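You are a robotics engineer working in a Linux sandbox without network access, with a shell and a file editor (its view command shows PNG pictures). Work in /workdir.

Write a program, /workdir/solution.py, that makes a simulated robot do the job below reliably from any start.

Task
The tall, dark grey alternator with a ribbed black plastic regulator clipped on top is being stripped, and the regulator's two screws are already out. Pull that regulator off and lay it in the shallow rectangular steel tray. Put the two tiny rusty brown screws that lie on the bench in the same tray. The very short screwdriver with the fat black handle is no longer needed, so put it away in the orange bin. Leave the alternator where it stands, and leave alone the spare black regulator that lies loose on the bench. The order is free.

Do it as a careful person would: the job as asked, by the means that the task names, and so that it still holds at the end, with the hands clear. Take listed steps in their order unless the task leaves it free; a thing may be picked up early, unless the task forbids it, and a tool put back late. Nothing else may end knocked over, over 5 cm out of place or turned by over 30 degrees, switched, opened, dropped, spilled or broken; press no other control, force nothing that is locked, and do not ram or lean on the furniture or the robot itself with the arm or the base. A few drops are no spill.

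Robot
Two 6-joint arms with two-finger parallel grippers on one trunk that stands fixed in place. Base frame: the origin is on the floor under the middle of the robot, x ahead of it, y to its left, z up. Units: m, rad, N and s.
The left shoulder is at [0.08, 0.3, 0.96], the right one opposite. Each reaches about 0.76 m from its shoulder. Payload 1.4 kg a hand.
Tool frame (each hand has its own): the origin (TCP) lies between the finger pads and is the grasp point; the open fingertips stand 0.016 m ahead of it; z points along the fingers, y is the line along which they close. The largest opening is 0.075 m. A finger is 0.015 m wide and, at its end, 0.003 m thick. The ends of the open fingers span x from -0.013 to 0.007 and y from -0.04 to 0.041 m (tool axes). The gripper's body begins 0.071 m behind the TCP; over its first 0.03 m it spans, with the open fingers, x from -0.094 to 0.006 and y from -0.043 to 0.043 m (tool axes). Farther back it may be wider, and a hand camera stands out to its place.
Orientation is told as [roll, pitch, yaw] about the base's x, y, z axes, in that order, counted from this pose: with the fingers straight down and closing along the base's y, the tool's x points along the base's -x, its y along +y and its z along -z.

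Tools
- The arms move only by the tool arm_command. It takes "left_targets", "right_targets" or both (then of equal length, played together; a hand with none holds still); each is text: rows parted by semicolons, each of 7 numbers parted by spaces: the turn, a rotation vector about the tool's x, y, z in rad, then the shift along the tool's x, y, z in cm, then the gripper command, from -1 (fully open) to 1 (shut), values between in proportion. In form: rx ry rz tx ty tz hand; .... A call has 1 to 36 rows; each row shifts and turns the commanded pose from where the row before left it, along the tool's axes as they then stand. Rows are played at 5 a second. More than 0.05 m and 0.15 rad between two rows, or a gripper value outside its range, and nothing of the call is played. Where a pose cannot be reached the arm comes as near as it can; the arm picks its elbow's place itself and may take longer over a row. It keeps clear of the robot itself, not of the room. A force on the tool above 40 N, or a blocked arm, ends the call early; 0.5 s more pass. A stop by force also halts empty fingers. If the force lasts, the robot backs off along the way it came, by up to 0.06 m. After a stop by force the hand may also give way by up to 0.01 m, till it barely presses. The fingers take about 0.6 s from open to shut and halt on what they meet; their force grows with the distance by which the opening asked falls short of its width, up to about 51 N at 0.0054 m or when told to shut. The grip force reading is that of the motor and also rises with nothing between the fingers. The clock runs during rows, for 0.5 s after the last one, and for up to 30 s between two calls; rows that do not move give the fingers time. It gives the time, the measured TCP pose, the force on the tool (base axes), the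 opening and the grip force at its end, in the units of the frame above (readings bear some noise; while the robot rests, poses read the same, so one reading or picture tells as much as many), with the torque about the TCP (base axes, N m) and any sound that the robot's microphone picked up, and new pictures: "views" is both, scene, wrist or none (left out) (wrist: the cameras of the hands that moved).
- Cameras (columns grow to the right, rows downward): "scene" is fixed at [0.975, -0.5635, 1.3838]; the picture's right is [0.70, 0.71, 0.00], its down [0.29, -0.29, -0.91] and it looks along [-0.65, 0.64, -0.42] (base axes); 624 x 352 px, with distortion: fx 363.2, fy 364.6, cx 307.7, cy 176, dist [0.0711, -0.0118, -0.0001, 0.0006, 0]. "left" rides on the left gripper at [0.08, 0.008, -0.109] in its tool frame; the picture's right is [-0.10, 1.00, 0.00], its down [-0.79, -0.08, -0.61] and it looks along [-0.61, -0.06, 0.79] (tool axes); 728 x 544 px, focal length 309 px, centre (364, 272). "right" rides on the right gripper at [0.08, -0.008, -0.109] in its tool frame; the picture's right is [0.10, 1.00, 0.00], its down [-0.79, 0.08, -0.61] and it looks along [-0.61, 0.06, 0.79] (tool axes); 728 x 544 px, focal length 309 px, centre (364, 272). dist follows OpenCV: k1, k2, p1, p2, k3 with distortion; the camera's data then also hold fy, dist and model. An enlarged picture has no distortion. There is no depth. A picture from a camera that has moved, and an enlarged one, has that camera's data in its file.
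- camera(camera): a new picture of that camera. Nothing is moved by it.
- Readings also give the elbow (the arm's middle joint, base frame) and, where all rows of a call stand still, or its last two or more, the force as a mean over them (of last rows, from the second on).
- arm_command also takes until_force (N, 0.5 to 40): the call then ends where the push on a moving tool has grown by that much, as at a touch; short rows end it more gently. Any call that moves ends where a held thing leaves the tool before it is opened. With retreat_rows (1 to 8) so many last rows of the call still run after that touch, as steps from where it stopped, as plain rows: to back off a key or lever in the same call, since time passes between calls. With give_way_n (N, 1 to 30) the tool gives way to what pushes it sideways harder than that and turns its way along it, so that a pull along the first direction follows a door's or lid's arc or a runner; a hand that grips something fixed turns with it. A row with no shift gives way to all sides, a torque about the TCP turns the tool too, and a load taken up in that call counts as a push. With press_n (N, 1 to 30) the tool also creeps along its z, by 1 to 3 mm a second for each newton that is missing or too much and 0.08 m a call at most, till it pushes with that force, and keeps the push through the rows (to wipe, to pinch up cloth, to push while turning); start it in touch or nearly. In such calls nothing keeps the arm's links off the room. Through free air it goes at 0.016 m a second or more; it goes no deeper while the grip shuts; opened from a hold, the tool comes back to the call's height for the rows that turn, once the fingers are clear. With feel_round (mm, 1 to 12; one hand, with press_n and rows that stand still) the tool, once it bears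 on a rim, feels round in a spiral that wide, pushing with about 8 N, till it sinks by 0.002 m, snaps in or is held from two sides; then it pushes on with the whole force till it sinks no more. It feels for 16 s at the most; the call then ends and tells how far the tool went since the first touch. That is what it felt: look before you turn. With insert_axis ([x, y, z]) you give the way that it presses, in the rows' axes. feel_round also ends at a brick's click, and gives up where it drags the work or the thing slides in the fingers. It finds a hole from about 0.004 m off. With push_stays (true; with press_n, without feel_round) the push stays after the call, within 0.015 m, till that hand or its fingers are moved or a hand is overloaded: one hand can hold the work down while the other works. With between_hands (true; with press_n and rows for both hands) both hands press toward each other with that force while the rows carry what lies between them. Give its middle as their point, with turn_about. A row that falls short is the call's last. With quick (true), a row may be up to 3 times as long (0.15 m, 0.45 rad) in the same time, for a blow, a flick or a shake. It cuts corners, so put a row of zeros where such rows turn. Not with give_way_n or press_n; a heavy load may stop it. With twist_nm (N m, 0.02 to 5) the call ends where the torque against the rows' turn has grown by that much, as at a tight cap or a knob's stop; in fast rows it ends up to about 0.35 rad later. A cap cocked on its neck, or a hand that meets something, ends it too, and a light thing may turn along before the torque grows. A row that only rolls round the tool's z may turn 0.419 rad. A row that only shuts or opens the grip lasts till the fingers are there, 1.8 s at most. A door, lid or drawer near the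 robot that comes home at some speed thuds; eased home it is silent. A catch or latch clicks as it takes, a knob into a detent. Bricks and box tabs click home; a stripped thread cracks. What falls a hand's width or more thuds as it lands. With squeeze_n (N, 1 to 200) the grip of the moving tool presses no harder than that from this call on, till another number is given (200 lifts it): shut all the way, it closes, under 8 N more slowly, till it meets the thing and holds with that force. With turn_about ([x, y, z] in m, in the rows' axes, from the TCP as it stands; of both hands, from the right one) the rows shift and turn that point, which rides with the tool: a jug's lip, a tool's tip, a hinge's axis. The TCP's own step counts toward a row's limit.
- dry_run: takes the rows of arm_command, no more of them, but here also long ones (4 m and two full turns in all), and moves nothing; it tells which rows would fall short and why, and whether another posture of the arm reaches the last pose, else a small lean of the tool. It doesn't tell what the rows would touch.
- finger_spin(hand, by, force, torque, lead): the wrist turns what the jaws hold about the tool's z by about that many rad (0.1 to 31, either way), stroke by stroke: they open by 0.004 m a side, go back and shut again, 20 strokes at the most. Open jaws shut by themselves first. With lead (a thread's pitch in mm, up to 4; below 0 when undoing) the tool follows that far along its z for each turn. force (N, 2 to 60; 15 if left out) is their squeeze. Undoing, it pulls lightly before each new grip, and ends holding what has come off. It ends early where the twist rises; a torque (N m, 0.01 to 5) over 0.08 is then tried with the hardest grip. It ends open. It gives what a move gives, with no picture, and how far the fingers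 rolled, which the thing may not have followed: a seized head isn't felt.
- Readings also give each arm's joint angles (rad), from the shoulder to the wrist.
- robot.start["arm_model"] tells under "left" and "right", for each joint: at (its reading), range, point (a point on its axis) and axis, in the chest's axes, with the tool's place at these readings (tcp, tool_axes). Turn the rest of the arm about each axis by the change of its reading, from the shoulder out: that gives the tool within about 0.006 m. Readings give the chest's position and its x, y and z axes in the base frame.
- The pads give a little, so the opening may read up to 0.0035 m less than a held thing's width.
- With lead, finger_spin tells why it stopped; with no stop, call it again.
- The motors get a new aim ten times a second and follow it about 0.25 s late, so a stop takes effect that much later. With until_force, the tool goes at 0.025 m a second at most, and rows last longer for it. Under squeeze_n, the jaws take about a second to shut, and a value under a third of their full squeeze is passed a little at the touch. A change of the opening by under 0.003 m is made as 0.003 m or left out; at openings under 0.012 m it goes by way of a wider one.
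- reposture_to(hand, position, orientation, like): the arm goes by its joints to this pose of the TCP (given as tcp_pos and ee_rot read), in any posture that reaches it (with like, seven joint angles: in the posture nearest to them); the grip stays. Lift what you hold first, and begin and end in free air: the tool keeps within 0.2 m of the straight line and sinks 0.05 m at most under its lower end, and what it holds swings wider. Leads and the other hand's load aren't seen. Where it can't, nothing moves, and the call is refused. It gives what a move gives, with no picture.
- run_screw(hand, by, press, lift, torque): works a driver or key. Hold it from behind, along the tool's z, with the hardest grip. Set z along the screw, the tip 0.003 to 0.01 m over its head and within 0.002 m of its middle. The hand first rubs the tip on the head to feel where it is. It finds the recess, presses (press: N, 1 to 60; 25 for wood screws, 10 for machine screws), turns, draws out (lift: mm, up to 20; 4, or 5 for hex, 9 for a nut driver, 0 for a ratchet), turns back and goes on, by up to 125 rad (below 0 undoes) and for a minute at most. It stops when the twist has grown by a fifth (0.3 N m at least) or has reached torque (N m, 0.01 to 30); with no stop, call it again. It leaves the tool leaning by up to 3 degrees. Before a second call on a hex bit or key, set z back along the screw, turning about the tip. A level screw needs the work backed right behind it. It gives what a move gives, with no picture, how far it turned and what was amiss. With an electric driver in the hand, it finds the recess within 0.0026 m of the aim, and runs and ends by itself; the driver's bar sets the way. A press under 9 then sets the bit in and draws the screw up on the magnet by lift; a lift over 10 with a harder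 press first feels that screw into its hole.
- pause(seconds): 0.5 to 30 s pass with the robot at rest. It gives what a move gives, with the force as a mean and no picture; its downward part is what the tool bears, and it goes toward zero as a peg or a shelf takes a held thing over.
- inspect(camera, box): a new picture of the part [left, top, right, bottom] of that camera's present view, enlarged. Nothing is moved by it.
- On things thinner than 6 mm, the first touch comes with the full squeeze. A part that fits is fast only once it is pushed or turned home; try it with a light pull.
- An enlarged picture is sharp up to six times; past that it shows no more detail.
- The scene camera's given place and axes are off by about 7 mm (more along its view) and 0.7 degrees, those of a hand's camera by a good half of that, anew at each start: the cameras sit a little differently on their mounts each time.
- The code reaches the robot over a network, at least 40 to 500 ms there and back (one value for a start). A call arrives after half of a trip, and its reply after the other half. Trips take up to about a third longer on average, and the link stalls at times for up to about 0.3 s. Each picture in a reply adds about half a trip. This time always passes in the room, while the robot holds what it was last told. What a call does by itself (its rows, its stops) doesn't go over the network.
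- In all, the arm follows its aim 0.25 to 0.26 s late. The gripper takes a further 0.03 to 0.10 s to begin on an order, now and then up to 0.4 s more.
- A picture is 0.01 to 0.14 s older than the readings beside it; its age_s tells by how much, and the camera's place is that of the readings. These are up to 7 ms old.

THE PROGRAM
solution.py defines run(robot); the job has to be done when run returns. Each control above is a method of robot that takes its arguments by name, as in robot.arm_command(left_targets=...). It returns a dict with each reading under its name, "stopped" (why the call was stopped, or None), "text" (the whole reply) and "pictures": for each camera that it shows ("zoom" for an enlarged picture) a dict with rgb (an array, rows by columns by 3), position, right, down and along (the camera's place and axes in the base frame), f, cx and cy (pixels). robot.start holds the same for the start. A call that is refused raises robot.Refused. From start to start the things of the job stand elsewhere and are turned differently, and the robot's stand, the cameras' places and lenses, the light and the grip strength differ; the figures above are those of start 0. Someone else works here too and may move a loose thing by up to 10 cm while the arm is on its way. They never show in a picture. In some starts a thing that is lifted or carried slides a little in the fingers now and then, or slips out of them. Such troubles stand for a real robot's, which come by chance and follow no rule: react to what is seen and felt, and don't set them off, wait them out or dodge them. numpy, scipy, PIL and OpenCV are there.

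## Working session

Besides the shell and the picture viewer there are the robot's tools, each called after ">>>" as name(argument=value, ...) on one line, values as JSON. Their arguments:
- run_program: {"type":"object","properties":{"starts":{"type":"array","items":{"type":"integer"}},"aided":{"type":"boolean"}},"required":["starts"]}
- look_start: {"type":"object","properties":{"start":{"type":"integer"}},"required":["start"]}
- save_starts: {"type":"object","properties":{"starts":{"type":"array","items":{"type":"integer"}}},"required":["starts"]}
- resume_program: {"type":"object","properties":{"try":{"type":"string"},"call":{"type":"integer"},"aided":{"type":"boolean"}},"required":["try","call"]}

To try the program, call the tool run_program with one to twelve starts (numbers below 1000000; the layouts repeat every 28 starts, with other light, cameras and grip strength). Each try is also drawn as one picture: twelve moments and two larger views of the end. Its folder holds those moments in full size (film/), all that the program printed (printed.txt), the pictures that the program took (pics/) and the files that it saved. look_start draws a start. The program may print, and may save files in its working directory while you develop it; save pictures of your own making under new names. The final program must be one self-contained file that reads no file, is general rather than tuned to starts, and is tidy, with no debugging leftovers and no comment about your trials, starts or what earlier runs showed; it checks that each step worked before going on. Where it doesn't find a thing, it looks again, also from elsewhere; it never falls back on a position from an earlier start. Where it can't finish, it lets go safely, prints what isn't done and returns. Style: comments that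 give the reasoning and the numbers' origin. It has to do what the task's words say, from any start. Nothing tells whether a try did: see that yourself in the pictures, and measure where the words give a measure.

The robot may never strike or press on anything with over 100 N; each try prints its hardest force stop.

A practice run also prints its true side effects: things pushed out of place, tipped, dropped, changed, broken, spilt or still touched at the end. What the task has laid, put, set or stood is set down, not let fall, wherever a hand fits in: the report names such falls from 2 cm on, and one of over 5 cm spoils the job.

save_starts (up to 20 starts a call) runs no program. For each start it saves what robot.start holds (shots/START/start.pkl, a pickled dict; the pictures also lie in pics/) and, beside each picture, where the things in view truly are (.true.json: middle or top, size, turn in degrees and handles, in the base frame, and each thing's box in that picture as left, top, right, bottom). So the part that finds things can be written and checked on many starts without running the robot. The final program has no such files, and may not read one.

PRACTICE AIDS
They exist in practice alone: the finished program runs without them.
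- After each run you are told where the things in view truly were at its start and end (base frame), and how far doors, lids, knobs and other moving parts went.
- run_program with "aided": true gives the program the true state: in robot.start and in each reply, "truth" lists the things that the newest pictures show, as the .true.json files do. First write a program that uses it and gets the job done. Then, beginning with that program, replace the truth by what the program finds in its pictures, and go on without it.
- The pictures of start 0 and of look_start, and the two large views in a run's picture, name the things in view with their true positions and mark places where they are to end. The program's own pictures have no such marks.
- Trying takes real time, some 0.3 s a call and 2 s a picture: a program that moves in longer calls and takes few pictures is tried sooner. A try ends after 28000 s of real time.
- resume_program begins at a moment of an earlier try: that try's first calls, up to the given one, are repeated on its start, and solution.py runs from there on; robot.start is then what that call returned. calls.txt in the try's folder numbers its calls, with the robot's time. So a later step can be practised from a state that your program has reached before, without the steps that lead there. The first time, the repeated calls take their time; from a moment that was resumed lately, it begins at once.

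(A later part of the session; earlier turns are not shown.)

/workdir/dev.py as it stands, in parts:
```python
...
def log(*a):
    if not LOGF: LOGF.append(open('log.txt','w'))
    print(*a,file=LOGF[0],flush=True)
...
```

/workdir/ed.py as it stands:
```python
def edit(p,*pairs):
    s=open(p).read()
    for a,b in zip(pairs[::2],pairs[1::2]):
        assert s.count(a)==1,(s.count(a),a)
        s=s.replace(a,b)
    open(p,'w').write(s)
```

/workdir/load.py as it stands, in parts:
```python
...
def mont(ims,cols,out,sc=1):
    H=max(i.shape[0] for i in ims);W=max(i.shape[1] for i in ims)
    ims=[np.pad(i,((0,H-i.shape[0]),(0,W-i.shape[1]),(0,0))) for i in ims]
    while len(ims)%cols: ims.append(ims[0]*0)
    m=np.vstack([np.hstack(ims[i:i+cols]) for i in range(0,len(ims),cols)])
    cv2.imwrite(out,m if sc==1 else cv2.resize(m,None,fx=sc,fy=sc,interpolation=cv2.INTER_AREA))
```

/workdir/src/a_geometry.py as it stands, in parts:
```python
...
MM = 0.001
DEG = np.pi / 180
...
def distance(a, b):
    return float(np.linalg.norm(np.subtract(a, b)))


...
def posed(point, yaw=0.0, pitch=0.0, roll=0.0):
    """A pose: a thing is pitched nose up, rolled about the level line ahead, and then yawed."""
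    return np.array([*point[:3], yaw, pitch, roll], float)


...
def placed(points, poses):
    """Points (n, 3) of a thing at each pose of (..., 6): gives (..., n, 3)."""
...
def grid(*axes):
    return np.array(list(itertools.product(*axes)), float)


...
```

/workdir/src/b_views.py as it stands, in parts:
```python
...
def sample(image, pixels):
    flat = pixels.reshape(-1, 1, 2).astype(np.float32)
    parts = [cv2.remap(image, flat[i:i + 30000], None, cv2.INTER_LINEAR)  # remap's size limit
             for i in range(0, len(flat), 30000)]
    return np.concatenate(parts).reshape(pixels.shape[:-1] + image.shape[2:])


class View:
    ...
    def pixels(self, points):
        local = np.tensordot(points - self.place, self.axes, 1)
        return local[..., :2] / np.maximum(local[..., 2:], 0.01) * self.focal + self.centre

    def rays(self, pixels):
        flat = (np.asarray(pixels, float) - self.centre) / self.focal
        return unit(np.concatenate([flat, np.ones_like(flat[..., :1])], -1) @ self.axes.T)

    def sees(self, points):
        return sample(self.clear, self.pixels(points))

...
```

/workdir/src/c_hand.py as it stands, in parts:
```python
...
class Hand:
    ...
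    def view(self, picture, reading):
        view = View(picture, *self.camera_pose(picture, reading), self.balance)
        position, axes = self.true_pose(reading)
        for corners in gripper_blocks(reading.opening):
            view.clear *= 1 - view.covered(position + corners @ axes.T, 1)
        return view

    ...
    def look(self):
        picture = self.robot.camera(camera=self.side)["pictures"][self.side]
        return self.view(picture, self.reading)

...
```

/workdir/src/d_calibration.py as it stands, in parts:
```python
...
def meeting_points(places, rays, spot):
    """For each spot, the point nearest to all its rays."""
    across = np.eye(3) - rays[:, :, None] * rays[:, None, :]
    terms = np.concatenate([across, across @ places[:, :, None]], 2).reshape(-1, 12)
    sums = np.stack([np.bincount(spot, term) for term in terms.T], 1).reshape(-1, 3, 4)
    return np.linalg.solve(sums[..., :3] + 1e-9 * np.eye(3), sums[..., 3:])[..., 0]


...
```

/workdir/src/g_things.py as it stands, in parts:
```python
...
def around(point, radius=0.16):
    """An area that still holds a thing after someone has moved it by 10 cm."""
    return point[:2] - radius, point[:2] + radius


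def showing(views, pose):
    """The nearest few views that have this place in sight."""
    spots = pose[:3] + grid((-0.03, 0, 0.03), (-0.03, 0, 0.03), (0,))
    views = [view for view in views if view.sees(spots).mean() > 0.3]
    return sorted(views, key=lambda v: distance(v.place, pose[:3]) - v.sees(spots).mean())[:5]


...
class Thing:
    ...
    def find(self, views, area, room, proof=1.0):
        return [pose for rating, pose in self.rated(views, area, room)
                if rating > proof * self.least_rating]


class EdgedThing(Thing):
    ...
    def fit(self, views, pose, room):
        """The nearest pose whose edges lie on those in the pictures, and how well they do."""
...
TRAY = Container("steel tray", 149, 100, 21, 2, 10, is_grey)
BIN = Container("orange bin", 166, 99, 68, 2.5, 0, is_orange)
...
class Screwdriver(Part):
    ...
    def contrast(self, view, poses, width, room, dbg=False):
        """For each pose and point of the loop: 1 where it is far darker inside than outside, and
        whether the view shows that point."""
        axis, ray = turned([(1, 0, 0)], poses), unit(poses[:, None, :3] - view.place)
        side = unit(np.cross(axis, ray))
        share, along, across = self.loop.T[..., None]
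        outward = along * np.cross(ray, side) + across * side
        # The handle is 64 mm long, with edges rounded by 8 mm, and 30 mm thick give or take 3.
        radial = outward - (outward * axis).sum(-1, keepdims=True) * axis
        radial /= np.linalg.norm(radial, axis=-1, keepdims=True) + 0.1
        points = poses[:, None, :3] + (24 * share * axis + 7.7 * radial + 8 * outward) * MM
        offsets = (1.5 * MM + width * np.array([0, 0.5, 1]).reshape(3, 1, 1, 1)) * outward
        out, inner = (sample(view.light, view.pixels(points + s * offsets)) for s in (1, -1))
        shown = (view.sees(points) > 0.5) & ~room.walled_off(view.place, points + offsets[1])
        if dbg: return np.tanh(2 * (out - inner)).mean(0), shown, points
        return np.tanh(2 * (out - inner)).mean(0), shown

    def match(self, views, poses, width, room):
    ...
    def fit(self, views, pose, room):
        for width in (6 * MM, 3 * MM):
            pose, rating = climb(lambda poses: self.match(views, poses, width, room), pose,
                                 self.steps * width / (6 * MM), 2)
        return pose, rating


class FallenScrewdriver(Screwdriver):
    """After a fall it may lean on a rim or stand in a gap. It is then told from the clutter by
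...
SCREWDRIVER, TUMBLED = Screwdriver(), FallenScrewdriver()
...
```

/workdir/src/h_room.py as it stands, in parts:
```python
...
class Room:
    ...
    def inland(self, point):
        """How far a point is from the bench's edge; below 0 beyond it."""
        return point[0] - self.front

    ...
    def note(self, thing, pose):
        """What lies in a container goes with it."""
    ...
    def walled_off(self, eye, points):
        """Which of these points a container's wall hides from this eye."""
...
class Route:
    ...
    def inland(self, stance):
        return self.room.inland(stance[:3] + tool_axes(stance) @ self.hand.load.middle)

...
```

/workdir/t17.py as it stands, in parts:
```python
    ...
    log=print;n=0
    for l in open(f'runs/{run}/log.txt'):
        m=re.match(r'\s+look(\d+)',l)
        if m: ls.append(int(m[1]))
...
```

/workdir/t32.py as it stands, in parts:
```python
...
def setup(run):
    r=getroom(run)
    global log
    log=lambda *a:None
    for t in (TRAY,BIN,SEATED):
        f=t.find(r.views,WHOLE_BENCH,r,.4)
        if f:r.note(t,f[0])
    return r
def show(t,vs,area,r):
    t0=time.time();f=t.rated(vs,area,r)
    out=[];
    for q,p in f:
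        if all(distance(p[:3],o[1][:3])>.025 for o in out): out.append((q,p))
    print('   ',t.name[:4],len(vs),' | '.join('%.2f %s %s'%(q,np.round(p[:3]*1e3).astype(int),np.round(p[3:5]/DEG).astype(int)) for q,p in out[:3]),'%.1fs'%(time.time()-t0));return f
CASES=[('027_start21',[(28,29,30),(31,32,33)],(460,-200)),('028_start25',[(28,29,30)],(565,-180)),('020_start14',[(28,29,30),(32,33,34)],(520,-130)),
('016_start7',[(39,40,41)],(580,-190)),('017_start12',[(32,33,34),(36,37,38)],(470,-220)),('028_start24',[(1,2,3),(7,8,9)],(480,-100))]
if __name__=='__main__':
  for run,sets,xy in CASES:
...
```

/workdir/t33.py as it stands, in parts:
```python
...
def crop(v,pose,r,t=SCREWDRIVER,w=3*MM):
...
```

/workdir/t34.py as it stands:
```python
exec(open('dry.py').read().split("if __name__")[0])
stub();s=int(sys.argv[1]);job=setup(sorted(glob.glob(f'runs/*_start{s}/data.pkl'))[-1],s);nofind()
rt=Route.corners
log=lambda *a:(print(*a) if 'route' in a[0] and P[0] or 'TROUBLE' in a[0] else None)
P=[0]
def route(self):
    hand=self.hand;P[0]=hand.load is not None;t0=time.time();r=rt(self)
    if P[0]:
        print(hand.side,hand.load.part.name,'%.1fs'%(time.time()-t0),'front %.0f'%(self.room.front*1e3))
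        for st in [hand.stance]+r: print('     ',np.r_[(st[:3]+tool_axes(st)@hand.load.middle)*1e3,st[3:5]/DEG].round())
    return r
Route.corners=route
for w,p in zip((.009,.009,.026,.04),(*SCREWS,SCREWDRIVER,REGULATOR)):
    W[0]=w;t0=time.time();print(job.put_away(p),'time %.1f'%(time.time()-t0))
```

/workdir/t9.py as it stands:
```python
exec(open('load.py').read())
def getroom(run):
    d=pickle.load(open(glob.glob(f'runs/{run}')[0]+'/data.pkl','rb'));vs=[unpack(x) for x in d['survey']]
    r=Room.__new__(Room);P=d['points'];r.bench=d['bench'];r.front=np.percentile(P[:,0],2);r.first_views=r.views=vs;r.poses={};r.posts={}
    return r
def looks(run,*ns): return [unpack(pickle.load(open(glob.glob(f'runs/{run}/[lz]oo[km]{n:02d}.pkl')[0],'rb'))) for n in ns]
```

```bash
cd /workdir; cat > t35.py <<'EOF'
exec(open('t32.py').read().split("if __name__")[0])
# run, looks, lead, truth (handle middle) or None
C=[('027_start21',(28,29,30),(460,-200),(455,-185,928)),('027_start21',(31,32,33),(460,-200),(455,-185,928)),('028_start25',(28,29,30),(565,-180),(631,-136,892)),('020_start14',(28,29,30),(520,-130),(523,-102,894)),
('020_start14',(32,33,34),(520,-130),(523,-102,894)),('016_start7',(39,40,41),(580,-190),'bin'),('017_start12',(32,33,34),(470,-220),'?'),('017_start12',(36,37,38),(470,-220),'?'),
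('032_start24',(1,2,3),(490,-160),(538,-151,895)),('034_start24',(1,2,3),(506,-203),(535,-231,895)),('035_start23',(1,2,3),(545,-136),(585,-148,895)),
('033_start24',(1,2,3),(500,-182),None),('036_start23',(1,2,3),(556,-170),None),('037_start23',(1,2,3),(562,-191),None),('038_start23',(1,2,3),(504,85),None),
('028_start24',(1,2,3),(480,-100),None),('028_start24',(7,8,9),(480,-100),None)]
def case(i):
    run,ns,xy,tr=C[i];r=setup(run);vs=looks(run,*ns)
    for b in (TRAY,BIN):
        for p in b.find(vs,around(r.poses[b],.2),r,1.6)[:1]: r.note(b,p)
    return r,vs,around(np.array(xy)*MM)
if __name__=='__main__':
  for i in map(int,sys.argv[1:]):
    r,vs,area=case(i);print(i,C[i])
    for t in (SCREWDRIVER,TUMBLED): show(t,vs,area,r)
EOF
(OMP_NUM_THREADS=1 python3 t35.py 0 1 2 3 4 5 6 7 > /tmp/a.txt 2>&1 & OMP_NUM_THREADS=1 python3 t35.py 8 9 10 11 12 13 14 15 16 > /tmp/b.txt 2>&1; wait); cat /tmp/a.txt /tmp/b.txt
```

```text
0 ('027_start21', (28, 29, 30), (460, -200), (455, -185, 928))
    scre 3 0.26 [ 476 -175  896] [12  0] | 0.17 [ 420 -143  896] [-88   0] | 0.09 [ 452 -318  896] [-2  0] 0.6s
    fall 3 0.62 [ 456 -185  929] [ 72 -80] | 0.26 [476 -33 928] [-50 -36] | 0.14 [ 422 -144  891] [-90  -8] 3.5s
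1 ('027_start21', (31, 32, 33), (460, -200), (455, -185, 928))
    scre 3 0.22 [ 421 -126  896] [-88   0] | 0.20 [ 475 -185  896] [2 0] | 0.13 [ 421 -159  896] [84  0] 0.4s
    fall 3 0.59 [ 454 -186  923] [-62  96] | 0.22 [ 422 -136  893] [-88   6] | 0.21 [ 628 -372  931] [-2 30] 2.9s
2 ('028_start25', (28, 29, 30), (565, -180), (631, -136, 892))
    scre 3 0.46 [ 632 -136  889] [12  0] | 0.19 [ 576 -191  889] [0 0] | 0.15 [ 617 -159  889] [-77   0] 0.8s
    fall 3 0.31 [599 -20 898] [-16 -28] | 0.23 [ 607 -159  913] [-80 -46] | 0.10 [ 536 -230  896] [-84   4] 4.4s
3 ('020_start14', (28, 29, 30), (520, -130), (523, -102, 894))
    scre 3 0.46 [519 -99 894] [-1  0] | 0.28 [560 -10 894] [6 0] | 0.17 [630 -71 894] [-30   0] 0.6s
    fall 3 0.46 [ 518 -100  896] [-4  4] | 0.28 [536 -27 895] [ 24 -28] | 0.25 [ 463 -122  960] [ 38 -54] 2.8s
4 ('020_start14', (32, 33, 34), (520, -130), (523, -102, 894))
    scre 3 0.47 [518 -99 894] [0 0] | 0.22 [ 547 -185  894] [1 0] | 0.12 [632 -43 894] [-58   0] 0.5s
    fall 3 0.55 [ 516 -101  900] [ 2 -2] | 0.50 [ 423 -269  927] [-62  34] | 0.16 [590 -44 920] [ 34 -34] 2.7s
5 ('016_start7', (39, 40, 41), (580, -190), 'bin')
    scre 3 0.22 [544 -96 895] [-87   0] | 0.09 [ 643 -283  895] [-88   0] | 0.08 [ 614 -130  895] [-1  0] 0.6s
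    fall 3 0.46 [ 544 -210  888] [-48   8] | 0.23 [ 596 -136  962] [ 44 -26] | 0.20 [ 521 -111  921] [ 54 -36] 3.9s
6 ('017_start12', (32, 33, 34), (470, -220), '?')
    scre 3 0.71 [ 467 -220  894] [-2  0] | 0.16 [527 -95 894] [-3  0] | 0.11 [ 551 -333  894] [76  0] 0.7s
    fall 3 0.78 [ 463 -220  899] [ 0 -2] | 0.13 [ 598 -308  928] [-52  40] | 0.12 [ 551 -183  943] [ 22 -32] 4.3s
7 ('017_start12', (36, 37, 38), (470, -220), '?')
    scre 3 0.53 [ 493 -120  894] [-74   0] | 0.42 [ 622 -187  894] [-87   0] | 0.27 [ 533 -172  894] [-10   0] 0.4s
    fall 3 0.22 [ 599 -177  908] [-72   8] | -0.55 [ 528 -252  895] [-38  36] | -0.83 [ 548 -173  884] [0 8] 1.5s
8 ('032_start24', (1, 2, 3), (490, -160), (538, -151, 895))
    scre 3 0.78 [ 518 -152  894] [5 0] | 0.07 [ 595 -102  894] [-36   0] | 0.05 [ 478 -238  894] [76  0] 0.6s
    fall 3 0.80 [ 518 -152  896] [ 6 -6] | 0.31 [ 499 -171  922] [-80 -54] | 0.11 [544 -91 962] [ 36 -36] 3.8s
9 ('034_start24', (1, 2, 3), (506, -203), (535, -231, 895))
    scre 3 0.85 [ 515 -230  894] [-4  0] | 0.27 [ 451 -239  894] [-90   0] | 0.16 [ 546 -187  894] [2 0] 0.6s
    fall 3 0.87 [ 513 -229  898] [-4 -6] | 0.21 [519 -30 922] [-40 -28] | 0.09 [ 453 -241  891] [88 -6] 2.9s
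10 ('035_start23', (1, 2, 3), (545, -136), (585, -148, 895))
    scre 3 0.69 [ 574 -140  889] [-18   0] | 0.25 [605  -9 889] [12  0] | 0.16 [ 542 -236  889] [-90   0] 0.7s
    fall 3 0.70 [ 573 -140  891] [-16   4] | 0.18 [ 540 -236  894] [-84   8] | -0.66 [599  -9 883] [ 22 -20] 4.0s
11 ('033_start24', (1, 2, 3), (500, -182), None)
    scre 3 0.33 [ 536 -189  894] [-1  0] | 0.16 [ 465 -140  894] [-86   0] | 0.11 [ 478 -250  894] [65  0] 0.7s
    fall 3 0.32 [ 540 -189  894] [ 2 -8] | 0.16 [ 466 -137  892] [-80  10] | 0.15 [ 664 -206  909] [-18 -60] 3.2s
12 ('036_start23', (1, 2, 3), (556, -170), None)
    scre 3 0.18 [ 568 -180  889] [-1  0] | 0.15 [625 -87 889] [-5  0] | 0.14 [ 521 -133  889] [-86   0] 0.6s
    fall 3 0.14 [627 -70 935] [ 54 -32] | 0.14 [ 533 -232  901] [-90  -2] | -0.69 [ 583 -180  872] [ 0 -2] 3.1s
13 ('037_start23', (1, 2, 3), (562, -191), None)
    scre 3 0.15 [ 574 -180  889] [0 0] | 0.13 [ 521 -136  889] [-84   0] | 0.11 [620 -87 889] [0 0] 0.7s
    fall 3 0.26 [581 -21 910] [-16   0] | 0.10 [576 -91 962] [10 16] | 0.06 [ 583 -180  878] [0 0] 4.2s
14 ('038_start23', (1, 2, 3), (504, 85), None)
    scre 3 0.08 [580   1 889] [-60   0] 0.6s
    fall 3 0.36 [686 251 944] [ 42 -16] | 0.27 [589 222 915] [ 36 -18] | 0.14 [632 161 900] [ 38 -24] 3.4s
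15 ('028_start24', (1, 2, 3), (480, -100), None)
    scre 3 0.30 [ 544 -183  894] [0 0] | 0.19 [ 463 -135  894] [-83   0] | 0.13 [519  -7 894] [-48   0] 0.7s
    fall 3 -0.59 [ 548 -186  882] [ 0 -4] | -0.81 [ 467 -138  890] [-72  18] | -0.89 [ 490 -208  887] [-88 -10] 2.3s
16 ('028_start24', (7, 8, 9), (480, -100), None)
    scre 3 0.24 [553 -10 894] [9 0] | 0.19 [ 531 -184  894] [1 0] | 0.15 [ 465 -138  894] [-84   0] 0.6s
    fall 3 0.19 [ 541 -184  888] [ 0 -2] | 0.16 [594 -70 929] [ 28 -36] | -0.66 [540 -19 891] [ 26 -32] 2.8s
```

```bash
cd /workdir; cat > t36.py <<'EOF'
exec(open('t35.py').read().split("if __name__=='__main__':\n  for i")[0])
exec(open('t33.py').read().split('\n',1)[1].split('ims=[]')[0])
ims=[]
for i,t,p in eval(sys.argv[1]):
    r,vs,area=case(i);p=posed(np.array(p[:3])*MM,p[3]*DEG,p[4]*DEG);p,q=t.fit(vs,p,r);print(i,q,p[:3]*1e3,p[3:]/DEG)
    ims+=[crop(v,p,r,t) for v in vs]
mont(ims,6,'v/a.png',.8)
EOF
python3 t36.py "[(2,SCREWDRIVER,(632,-136,889,12,0)),(3,SCREWDRIVER,(519,-99,894,0,0)),(5,TUMBLED,(544,-210,888,-48,8)),(7,SCREWDRIVER,(622,-187,894,-87,0)),(4,TUMBLED,(423,-269,927,-62,34)),(7,SCREWDRIVER,(493,-120,894,-74,0))]"
```

```text
2 0.45749794859000864 [ 631.2 -136.8  889. ] [11.  0.  0.]
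3 0.4490097645064969 [519. -99. 894.] [-1.  0.  0.]
5 0.4623780769109726 [ 542.5 -211.5  891. ] [-46. -10.   0.]
7 0.16740391146052966 [ 621.2 -187.8  894. ] [-87.   0.   0.]
4 0.09204495429992676 [ 424.5 -266.   927. ] [-50.  26.   0.]
7 0.20999988555908203 [ 493.  -120.8  894. ] [-74.   0.   0.]
```

View /workdir/v/a.png

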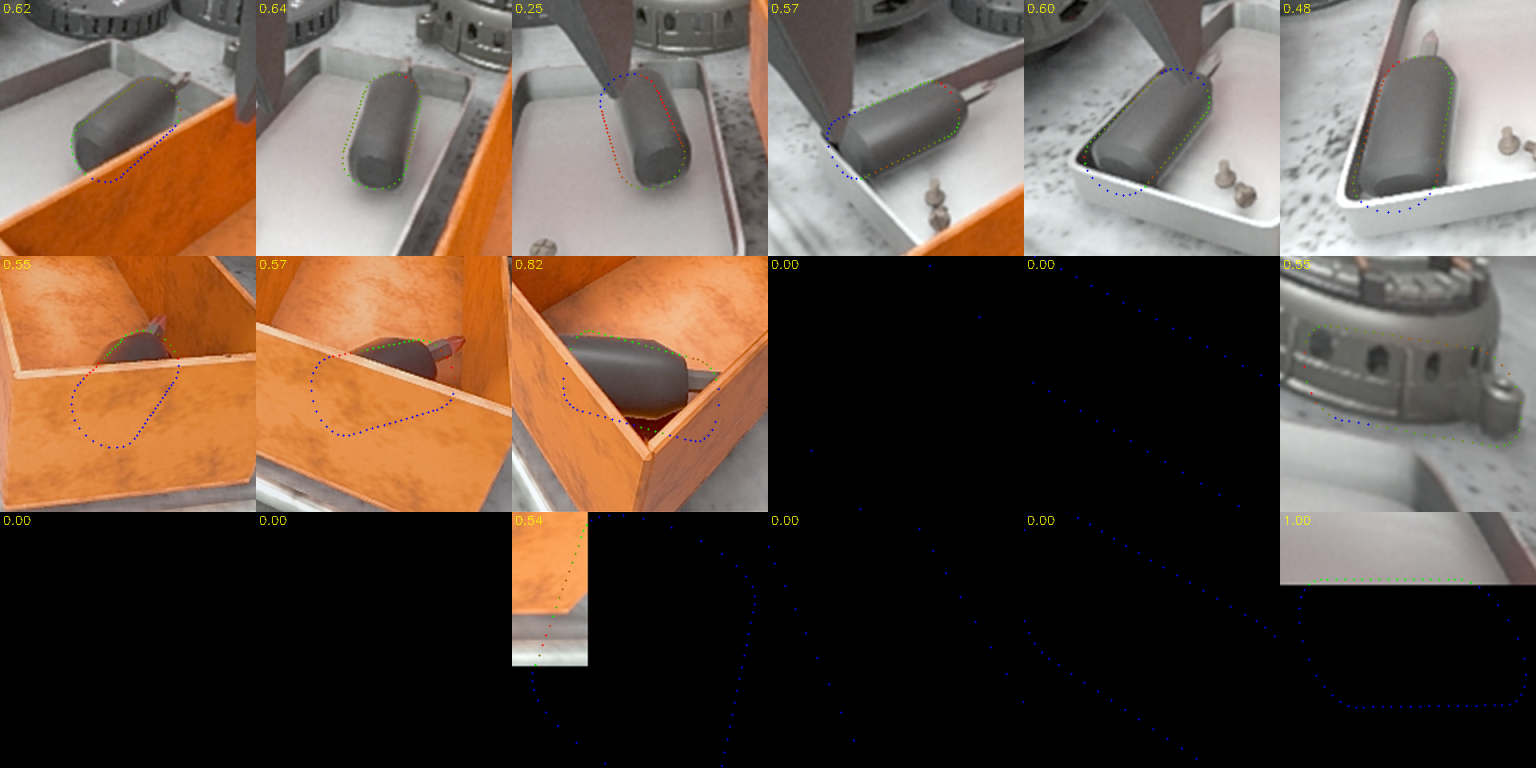

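```bash
cd /workdir; cat > /tmp/e.py <<'EOF'
exec(open('ed.py').read())
edit('src/g_things.py',
'''        shown = (view.sees(points) > 0.5) & ~room.walled_off(view.place, points + offsets[1])
''','''        shown = view.sees(points + offsets[2]) * view.sees(points - offsets[2]) > 0.9
        shown &= ~room.walled_off(view.place, points + offsets[1])
''')
EOF
python3 /tmp/e.py; cat > t37.py <<'EOF'
# false/true ratings over all look triples of runs
exec(open('t32.py').read().split("if __name__")[0])
import re
FallenScrewdriver.doubt=lambda s,p,r:1*(placed(s.body,p)[:,2].min()<r.bench-.012)
def triples(run):
    out=[];cur=[]
    for l in open(f'runs/{run}/log.txt'):
        m=re.match(r'\s+look(\d+)',l)
        if m: cur.append(int(m.group(1)))
        elif l.startswith('  find') or l.startswith('==') or 'zoom' in l:
            if len(cur)==3: out.append(tuple(cur))
            cur=[]
    return out
res=[]
for run in sys.argv[2:]:
    r=setup(run);print(run)
    for ns in triples(run):
        vs=looks(run,*ns)
        P=np.array([v.place for v in vs]);R=np.array([v.rays([364,165]) for v in vs]);lead=meeting_points(P,R,np.zeros(3,int))[0]
        for b in (TRAY,BIN):
            for p in b.find(vs,around(r.poses[b],.2),r,1.6)[:1]: r.note(b,p)
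        print('  ',ns,(lead*1e3).round())
        for t in (SCREWDRIVER,TUMBLED): res.append((run,ns,t.name,dict((k.name,v) for k,v in r.poses.items() if hasattr(k,'name')),show(t,vs,around(lead),r)))
pickle.dump(res,open(sys.argv[1],'wb'))
EOF
(OMP_NUM_THREADS=1 python3 t37.py /tmp/a.pkl 027_start17 027_start19 027_start22 > /tmp/a.txt 2>&1 & OMP_NUM_THREADS=1 python3 t37.py /tmp/b.pkl 028_start23 028_start24 028_start26 > /tmp/b.txt 2>&1; wait); cat /tmp/a.txt /tmp/b.txt | cut -c1-130 | head -75
```

```text
027_start17
   (1, 2, 3) [502. -82. 888.]
    scre 3 0.22 [ 581 -178  901] [1 0] | 0.17 [598 -11 901] [8 0] | 0.08 [ 532 -159  901] [-82   0] 0.5s
    fall 3 0.24 [ 548 -182  946] [ 0 -4] | 0.23 [ 579 -178  903] [ 0 -4] | 0.20 [ 505 -149  924] [  0 -54] 1.7s
   (6, 7, 8) [497. -83. 896.]
    scre 3 0.26 [ 579 -179  901] [-1  0] | 0.21 [604  -9 901] [11  0] | 0.18 [ 514 -134  901] [-86   0] 0.6s
    fall 3 0.22 [ 591 -180  906] [ 0 -2] | 0.16 [ 500 -145  930] [ 12 -54] | 0.15 [ 474 -156  978] [-32  22] 1.6s
   (12, 13, 14) [ 556. -141.  896.]
    scre 3 0.23 [584 -21 901] [-4  0] | 0.18 [ 597 -180  901] [0 0] | 0.14 [ 516 -139  901] [-85   0] 0.7s
    fall 3 0.20 [ 597 -181  903] [0 4] | 0.20 [ 480 -284  971] [-58  18] | 0.15 [ 539 -236  903] [-72  26] 1.6s
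   (15, 16, 17) [518. -46. 890.]
    scre 3 0.27 [ 597 -180  901] [0 0] | 0.25 [ 558 -187  901] [-1  0] | 0.18 [572   3 901] [-53   0] 0.5s
    fall 3 0.43 [ 604 -182  894] [0 2] | 0.11 [ 552 -204  928] [-82  36] | -0.80 [ 519 -135  897] [-68  24] 1.4s
   (21, 22, 23) [ 556. -102.  893.]
    scre 3 0.23 [ 595 -179  901] [0 0] | 0.21 [ 568 -179  901] [0 0] | 0.17 [ 544 -203  901] [80  0] 0.9s
    fall 3 0.43 [ 472 -265  944] [ 74 -84] | 0.16 [682 -31 898] [-80  -4] | -0.66 [ 571 -179  886] [0 2] 1.9s
   (24, 25, 26) [624. 242. 905.]
    scre 3 0.44 [624 240 901] [0 0] | 0.15 [676 304 901] [-86   0] | 0.15 [661 176 901] [-70   0] 0.7s
    fall 3 0.49 [491 355 936] [ 80 -30] | 0.44 [625 240 901] [0 2] | -0.68 [664 180 895] [-60  24] 1.8s
   (29, 30, 31) [516. -48. 899.]
    scre 3 0.49 [511 -49 901] [3 0] | 0.29 [ 598 -179  901] [4 0] | 0.16 [ 516 -127  901] [-81   0] 0.6s
    fall 3 0.52 [511 -49 902] [4 8] | 0.41 [ 604 -181  896] [0 2] | 0.19 [ 516 -133  901] [-68  24] 1.9s
   (34, 35, 36) [ 573. -244.  902.]
    scre 3 0.69 [ 573 -246  901] [1 0] | 0.21 [ 539 -232  901] [-90   0] | 0.14 [ 657 -329  901] [-44   0] 0.6s
    fall 3 0.74 [ 570 -245  905] [2 2] | 0.24 [ 530 -233  912] [-88  -2] | 0.22 [ 581 -188  894] [0 2] 1.7s
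   (37, 38, 39) [ 581.   36. 1026.]
    scre 3 0.12 [664 165 901] [-20   0] | 0.09 [602   7 901] [-74   0] | 0.09 [660 128 901] [40  0] 0.4s
    fall 3 0.23 [664 170 901] [-32  -8] | 0.22 [ 603 -130  960] [-78  70] | 0.12 [645 125 921] [ 54 -18] 1.4s
   (43, 44, 45) [ 607. -122.  911.]
    scre 3 0.59 [ 575 -246  901] [-1  0] | 0.19 [ 600 -182  901] [0 0] | 0.19 [ 609 -128  901] [-4  0] 0.6s
    fall 3 0.73 [ 575 -246  903] [-4 -8] | -0.62 [ 576 -184  891] [ 0 -8] 1.5s
027_start19
   (1, 2, 3) [454. -31. 879.]
    scre 3 0.24 [524  44 897] [-65   0] | 0.20 [ 514 -136  897] [0 0] | 0.19 [545  28 897] [7 0] 0.6s
    fall 3 0.24 [ 515 -136  891] [2 0] | 0.16 [ 558 -136  961] [-18  22] | 0.15 [535   7 947] [-58  12] 1.9s
   (6, 7, 8) [450. -32. 885.]
    scre 3 0.22 [ 543 -138  897] [1 0] | 0.21 [ 511 -138  897] [9 0] | 0.20 [543  29 897] [15  0] 0.7s
    fall 3 0.24 [ 524 -140  888] [8 4] | 0.22 [ 496 -142  920] [ 18 -54] | 0.12 [ 460 -126  916] [ 58 -56] 1.6s
   (10, 11, 12) [497.  33. 882.]
    scre 3 0.08 [542  49 897] [-22   0] | 0.07 [565 138 897] [89  0] | 0.06 [595  29 897] [-37   0] 0.6s
    fall 3 0.43 [506 -36 972] [-8 22] | 0.04 [541 -96 960] [-36  20] 1.6s
   (15, 16, 17) [521. -98. 885.]
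    scre 3 0.15 [465 -92 897] [-87   0] | 0.14 [534 -48 897] [-4  0] | 0.12 [ 518 -139  897] [-1  0] 0.6s
    fall 3 0.20 [ 535 -136  891] [0 2] | 0.16 [ 517 -138  912] [ -6 -50] | -0.96 [ 467 -220  891] [-66  38] 1.8s
   (18, 19, 20) [452.  17. 880.]
    scre 3 0.22 [550  37 897] [1 0] | 0.19 [465 -80 897] [-87   0] | 0.16 [ 539 -133  897] [0 0] 0.7s
    fall 3 0.29 [498 160 960] [ 74 -26] | 0.23 [541  34 902] [ 12 -10] | 0.18 [458 -95 908] [ 28 -48] 2.1s
   (24, 25, 26) [504. -62. 882.]
    scre 3 0.27 [630  18 897] [86  0] | 0.20 [524  59 897] [-81   0] | 0.18 [ 531 -136  897] [4 0] 0.7s
    fall 3 0.21 [ 540 -135  894] [0 0] | 0.13 [ 527 -115  974] [ 46 -28] | 0.11 [643  87 919] [-28 -18] 1.7s
   (27, 28, 29) [569. 281. 891.]
    scre 3 0.54 [577 282 897] [1 0] | 0.13 [557 349 897] [85  0] | 0.11 [672 179 897] [-62   0] 0.8s
    fall 3 0.61 [422 375 903] [-88 -48] | 0.56 [578 282 895] [ 0 -2] | 0.11 [675 193 895] [-78   6] 1.5s
   (32, 33, 34) [467.  -1. 886.]
    scre 3 0.57 [459   1 897] [-7  0] | 0.20 [551  38 897] [2 0] | 0.19 [ 533 -136  897] [0 0] 0.7s
    fall 3 0.58 [459   1 897] [-6  4] | 0.25 [ 448 -131  947] [ 10 -64] | 0.22 [ 555 -108  954] [ 0 28] 1.6s
   (37, 38, 39) [ 518. -207.  892.]
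    scre 3 0.67 [ 518 -202  897] [2 0] | 0.23 [ 590 -326  897] [78  0] | 0.14 [ 596 -286  897] [86  0] 0.6s
    fall 3 0.72 [ 516 -204  900] [ 0 -6] | 0.11 [ 512 -139  894] [-2  2] | 0.10 [ 551 -139  891] [0 0] 1.6s
   (40, 41, 42) [ 538.   77. 1017.]
    scre 3 0.10 [565  53 897] [-56   0] | 0.08 [533  41 897] [-62   0] | 0.08 [549 135 897] [60  0] 0.5s
    fall 3 0.39 [425 106 911] [86 42] | 0.37 [518 -82 955] [-50  54] | 0.14 [594 -77 936] [-44  22] 1.4s
   (46, 47, 48) [553. -85. 896.]
    scre 3 0.69 [ 518 -206  897] [5 0] | 0.23 [ 546 -139  897] [-1  0] | 0.19 [ 515 -139  897] [-1  0] 0.7s
    fall 3 0.62 [ 519 -204  899] [ -2 -10] | 0.26 [ 535 -139  888] [0 2] | -0.99 [ 459 -205  885] [-88  12] 1.8s
   (49, 50, 51) [516. -95. 879.]
    scre 3 0.68 [ 517 -205  897] [2 0] | 0.31 [552 -88 897] [-8  0] | 0.22 [ 521 -139  897] [1 0] 0.8s
    fall 3 0.70 [ 516 -204  900] [ 0 -6] | 0.54 [ 422 -236  950] [-54  54] | 0.24 [ 519 -140  892] [ 0 -8] 2.0s
   (52, 53, 54) [507. -60. 882.]
    scre 3 0.30 [553  44 897] [1 0] | 0.28 [553 -87 897] [-8  0] | 0.26 [ 522 -140  897] [0 0] 0.7s
    fall 3 0.32 [572 -11 935] [ 16 -32] | 0.29 [ 551 -140  891] [ 2 -2] | 0.27 [ 519 -141  894] [ 0 -2] 2.1s
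   (55, 56, 57) [ 519. -202.  889.]
    scre 3 0.67 [ 516 -205  897] [2 0] | 0.32 [551 -88 897] [-8  0] | 0.22 [590 -84 897] [15  0] 0.7s
    fall 3 0.71 [ 515 -204  901] [ 2 -4] | 0.20 [ 527 -148  891] [2 6] | 0.14 [ 487 -140  939] [  8 -62] 2.1s
   (58, 59, 60) [552. -85. 891.]
```

```bash
cd /workdir; cat > t38.py <<'EOF'
exec(open('t32.py').read().split("if __name__")[0])
res=pickle.load(open('/tmp/a.pkl','rb'))+pickle.load(open('/tmp/b.pkl','rb'))
R={}
inside=grid(np.arange(-20,21,5),(-5,0,5),(-5,0,5))*MM
for run,ns,name,poses,f in res:
    if run not in R: R[run]=getroom(run)
    r=R[run];r.poses={TRAY:poses['steel tray'],BIN:poses['orange bin']}
    vs=None;done=[]
    for q,p in f:
        if q<(.3 if name=='screwdriver' else .36) or any(distance(p[:3],o[:3])<.025 for o in done): continue
        done.append(p);vs=vs or looks(run,*ns)
        P=placed(inside,p);o=[]
        for v in vs:
            ok=(v.sees(P)>.5)&~r.walled_off(v.place,P)
            g=np.exp(sample(v.light,v.pixels(P)))-25
            o.append('%3.0f/%3.0f(%.2f)'%(np.median(g[ok]),np.percentile(g[ok],90),SCREWDRIVER.match([v],p[None],3*MM,r)[0]) if ok.sum()>10 else '      -      ')
        fv=showing(r.first_views,p)
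        print(run[4:],ns[0],name[:4],'%.2f'%q,np.r_[p[:2]*1e3,(p[2]-r.bench)*1e3,p[3:5]/DEG].round().astype(int),'in%4.0f'%(r.inland(p)*1e3),*o,'first %.2f'%(SCREWDRIVER.match(fv,p[None],4*MM,r)[0] if fv else 0))
EOF
python3 t38.py > /tmp/c.txt; grep scre /tmp/c.txt; grep fall /tmp/c.txt | awk '1' | grep -vE "\[ *5[0-9][0-9] -2[0-9][0-9] +[12][0-9] "
```

```text
start17 24 scre 0.44 [624 240  16   0   0] in 138  54/ 72(0.15)  57/ 63(0.50)  74/ 81(0.52) first 0.60
start17 29 scre 0.49 [511 -49  16   3   0] in  25  51/ 88(0.49)  83/115(0.56)  73/ 87(0.36) first -0.24
start17 34 scre 0.69 [ 573 -246   16    1    0] in  87  78/ 95(0.78)  82/109(0.68)  69/ 90(0.50) first 0.01
start17 43 scre 0.59 [ 575 -246   16   -1    0] in  88       -        84/105(0.86)       -       first 0.02
start19 27 scre 0.54 [577 282  16   1   0] in 140  56/ 72(0.22)  63/ 74(0.60)  61/ 74(0.63) first 0.53
start19 32 scre 0.57 [459   1  16  -7   0] in  22  45/ 77(0.54)  53/ 86(0.56)  71/ 86(0.59) first -0.37
start19 37 scre 0.67 [ 518 -202   16    2    0] in  81  75/102(0.70)  68/ 90(0.73)  78/ 95(0.52) first 0.00
start19 46 scre 0.69 [ 518 -206   16    5    0] in  81       -        74/ 87(0.77)  69/393(0.61) first -0.00
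start19 49 scre 0.68 [ 517 -205   16    2    0] in  80  56/386(0.53)  66/ 87(0.80)  59/ 92(0.64) first -0.01
start19 49 scre 0.31 [552 -88  16  -8   0] in 115  72/119(0.08)  79/119(0.33)  73/117(0.41) first -0.04
start19 55 scre 0.67 [ 516 -205   16    2    0] in  79  73/ 86(0.86)  74/ 94(0.57)  78/112(0.51) first -0.01
start19 55 scre 0.32 [551 -88  16  -8   0] in 115  74/115(0.33)  78/100(0.40)  83/135(0.16) first -0.04
start19 58 scre 0.70 [ 516 -205   16    3    0] in  80       -        73/ 86(0.85)  69/420(0.56) first -0.00
start22 19 scre 0.63 [578 287  16   1   0] in 138  53/ 70(0.56)  60/ 80(0.64)  60/ 73(0.64) first 0.61
start22 24 scre 0.51 [462   2  16 -11   0] in  22  46/ 73(0.38)  68/107(0.53)  68/ 82(0.55) first -0.37
start22 29 scre 0.62 [ 528 -201   16    0    0] in  89  67/105(0.42)  76/ 92(0.52)  79/ 91(0.82) first 0.00
start22 38 scre 0.62 [ 530 -201   16    1    0] in  90       -        72/ 86(0.84) 101/425(0.60) first 0.01
start23 22 scre 0.44 [631 243  16   0   0] in 137  44/ 62(0.21)  61/ 71(0.45)  63/ 73(0.53) first 0.58
start23 27 scre 0.50 [525 -39  16 -10   0] in  31  55/ 82(0.48)  62/ 95(0.55)  75/ 88(0.48) first -0.11
start23 31 scre 0.44 [524 -39  16  -7   0] in  30  43/ 77(0.34)  69/101(0.50)  86/ 95(0.44) first -0.11
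start23 36 scre 0.65 [ 576 -246   16   -2    0] in  82  82/ 98(0.75)  82/ 97(0.63)  83/114(0.51) first 0.01
start23 45 scre 0.68 [ 579 -248   16   -1    0] in  85       -        74/ 90(0.84)       -       first 0.01
start23 48 scre 0.67 [ 578 -248   16    2    0] in  84  75/364(0.56)  69/ 79(0.69)  57/ 76(0.70) first 0.02
start23 51 scre 0.58 [ 579 -248   16    0    0] in  85  55/ 62(0.51)  74/ 81(0.79)       -       first 0.01
start23 54 scre 0.65 [ 576 -245   16    0    0] in  82  88/105(0.53)  81/ 95(0.75)  83/104(0.60) first 0.01
start23 57 scre 0.60 [ 579 -248   16    0    0] in  85       -        77/ 92(0.83)       -       first 0.01
start24 24 scre 0.58 [575 236  16   0   0] in 139  48/ 70(0.47)  50/ 60(0.57)  49/ 57(0.63) first 0.60
start24 29 scre 0.60 [459 -43  16  -9   0] in  23  50/ 86(0.60)  66/105(0.57)  71/100(0.62) first -0.33
start24 34 scre 0.74 [ 518 -248   16    1    0] in  82  78/ 91(0.84)  79/105(0.71)  70/ 90(0.58) first 0.03
start24 43 scre 0.85 [ 520 -249   16   -1    0] in  84       -        69/ 83(0.88)  63/245(0.83) first 0.05
start26 26 scre 0.50 [625 290  16   1   0] in 135       -        65/ 71(0.66)  76/ 83(0.50) first 0.56
start26 38 scre 0.47 [628 288  16   0   0] in 137  64/ 76(0.61)  71/ 78(0.50)  54/ 74(0.14) first 0.54
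start26 56 scre 0.57 [775 -32  16 -80   0] in 285  48/ 55(0.64)  57/ 61(0.62)  67/ 74(0.32) first 0.45
start26 59 scre 0.49 [627 289  16   0   0] in 137  66/ 77(0.62)  70/ 78(0.49)  57/ 75(0.22) first 0.55
start26 62 scre 0.50 [627 291  16   0   0] in 137  63/ 76(0.53)  56/ 62(0.61)  42/ 60(0.22) first 0.53
start26 67 scre 0.46 [519   0  16  13   0] in  28  40/ 69(0.48)  73/ 92(0.41)  67/ 73(0.47) first -0.09
start26 72 scre 0.70 [ 573 -200   16    1    0] in  82  73/ 96(0.60)  70/ 84(0.52)  81/ 91(0.88) first -0.01
start26 81 scre 0.60 [ 575 -202   16    3    0] in  84       -        72/ 93(0.81)  71/425(0.55) first 0.00
start26 84 scre 0.62 [ 574 -202   16    2    0] in  83  69/400(0.45)  60/ 68(0.75)  48/ 62(0.57) first -0.00
start26 87 scre 0.67 [ 574 -201   16    2    0] in  84  49/ 65(0.72)  65/ 78(0.75)  69/406(0.44) first -0.00
start26 96 scre 0.65 [ 573 -201   16    0    0] in  83  48/ 56(0.38)  69/ 86(0.83) 373/411(0.47) first -0.00
start26 99 scre 0.76 [ 574 -199   16    2    0] in  83  76/ 92(0.51)  77/ 90(0.81)  75/107(0.83) first 0.03
start26 108 scre 0.61 [ 576 -201   16   -1    0] in  86  49/ 59(0.54)  62/ 73(0.76)  78/402(0.45) first 0.00
start26 117 scre 0.66 [ 574 -202   16    2    0] in  84  46/ 56(0.38)  71/ 85(0.82)  98/445(0.51) first -0.00
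start26 120 scre 0.76 [ 574 -199   16    1    0] in  84  81/ 94(0.65)  74/ 88(0.79)  74/130(0.79) first 0.03
start26 129 scre 0.71 [ 573 -201   16    0    0] in  83  71/101(0.64)  74/ 83(0.47)  84/ 95(0.90) first -0.01
start26 132 scre 0.69 [ 574 -202   16    1    0] in  84       -        74/ 89(0.84)  66/422(0.55) first -0.00
start26 132 scre 0.37 [ 723 -117   16   80    0] in 232  59/ 91(0.18)  77/ 84(0.47)  79/ 98(0.38) first 0.37
start17 15 fall 0.43 [ 604 -182    9    0    2] in 118  61/ 68(0.49)  73/ 82(0.35)  82/274(0.40) first 0.37
start17 21 fall 0.43 [ 472 -265   59   74  -84] in -14 144/177(0.43)       -             -       first -0.12
start17 24 fall 0.49 [491 355  51  80 -30] in   5       -             -       136/142(0.49) first -0.15
start17 24 fall 0.44 [625 240  16   0   2] in 139  53/ 72(0.15)  57/ 63(0.50)  73/ 82(0.53) first 0.60
start17 29 fall 0.52 [511 -49  17   4   8] in  25  53/ 85(0.39)  80/110(0.45)  72/ 88(0.21) first -0.26
start17 29 fall 0.41 [ 604 -181   11    0    2] in 118  58/ 67(0.43)  70/ 79(0.40)  95/301(0.37) first 0.33
start19 10 fall 0.43 [506 -36  91  -8  22] in  69  36/ 45(0.02)  77/ 97(-0.11)  86/166(0.03) first 0.03
start19 27 fall 0.61 [422 375  22 -88 -48] in -15       -             -        37/ 79(0.33) first -0.29
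start19 27 fall 0.56 [578 282  14   0  -2] in 141  54/ 69(0.21)  64/ 74(0.66)  59/ 75(0.63) first 0.59
start19 32 fall 0.58 [459   1  16  -6   4] in  22  44/ 80(0.45)  52/ 83(0.50)  71/ 87(0.50) first -0.35
start19 40 fall 0.39 [425 106  30  86  42] in -12  13/ 20(0.39)       -             -       first -0.31
start19 40 fall 0.37 [518 -82  74 -50  54] in  81       -             -        84/148(-0.07) first -0.12
start19 49 fall 0.54 [ 422 -236   68  -54   54] in -15 123/149(0.27)       -             -       first -0.12
start22 7 fall 0.55 [ 433 -236   91  -58   26] in  -6       -             -       115/166(0.00) first -0.11
start22 19 fall 0.62 [578 287  15   0  -2] in 138  53/ 71(0.59)  61/ 80(0.66)  58/ 73(0.60) first 0.60
start22 24 fall 0.54 [460   1  19  -6   8] in  20  48/ 82(0.26)  68/103(0.43)  66/ 79(0.34) first -0.35
start22 24 fall 0.46 [ 647 -144   30  -36   22] in 207 101/123(-0.10)  76/122(-0.26)  69/ 96(0.01) first -0.34
start22 29 fall 0.70 [ 525 -199   23    0   -4] in  85  71/101(0.68)  77/ 97(0.66)  79/ 92(0.75) first 0.01
start23 22 fall 0.43 [632 241  13   0   4] in 138  43/ 60(0.21)  61/ 72(0.55)  57/ 70(0.41) first 0.54
start23 22 fall 0.39 [506 361  50 -48 -14] in  12       -             -       143/153(-0.05) first -0.18
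start23 27 fall 0.51 [523 -40  17  -8  -4] in  29  55/ 87(0.47)  63/ 95(0.55)  76/ 88(0.50) first -0.10
start24 24 fall 0.58 [576 236  15   0   0] in 140  48/ 69(0.47)  51/ 60(0.57)  49/ 57(0.64) first 0.61
start24 24 fall 0.49 [446 352  66 -88 -36] in  10       -             -        92/149(-0.15) first -0.14
start24 29 fall 0.61 [459 -44  17  -4   8] in  23  49/ 85(0.37)  64/100(0.42)  68/ 95(0.45) first -0.34
start26 26 fall 0.49 [624 290  17   0  -2] in 133       -        65/ 70(0.65)  75/ 83(0.50) first 0.54
start26 38 fall 0.49 [628 288  13   0   2] in 138  63/ 76(0.61)  70/ 78(0.48)  53/ 66(0.25) first 0.54
start26 53 fall 0.36 [ 612 -139   82    2    0] in 122       -        89/184(0.46)  82/111(-0.13) first -0.06
start26 59 fall 0.49 [629 288  13   0   0] in 139  67/ 78(0.65)  68/ 78(0.44)  54/ 67(0.26) first 0.52
start26 62 fall 0.50 [628 291  16   0   2] in 137  62/ 76(0.54)  56/ 62(0.60)  42/ 59(0.23) first 0.54
start26 62 fall 0.46 [490 395  59 -76 -26] in  -1 135/163(-0.17)       -             -       first -0.14
start26 67 fall 0.46 [519   0  16  14   0] in  29  39/ 67(0.51)  72/ 91(0.41)  67/ 73(0.43) first -0.08
start26 72 fall 0.71 [ 571 -199   20    0   -4] in  81  76/103(0.50)  73/ 82(0.68)  82/ 94(0.84) first -0.00
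start26 75 fall 0.46 [581 -80  75 -36  30] in  91       -             -        68/122(0.01) first -0.02
```

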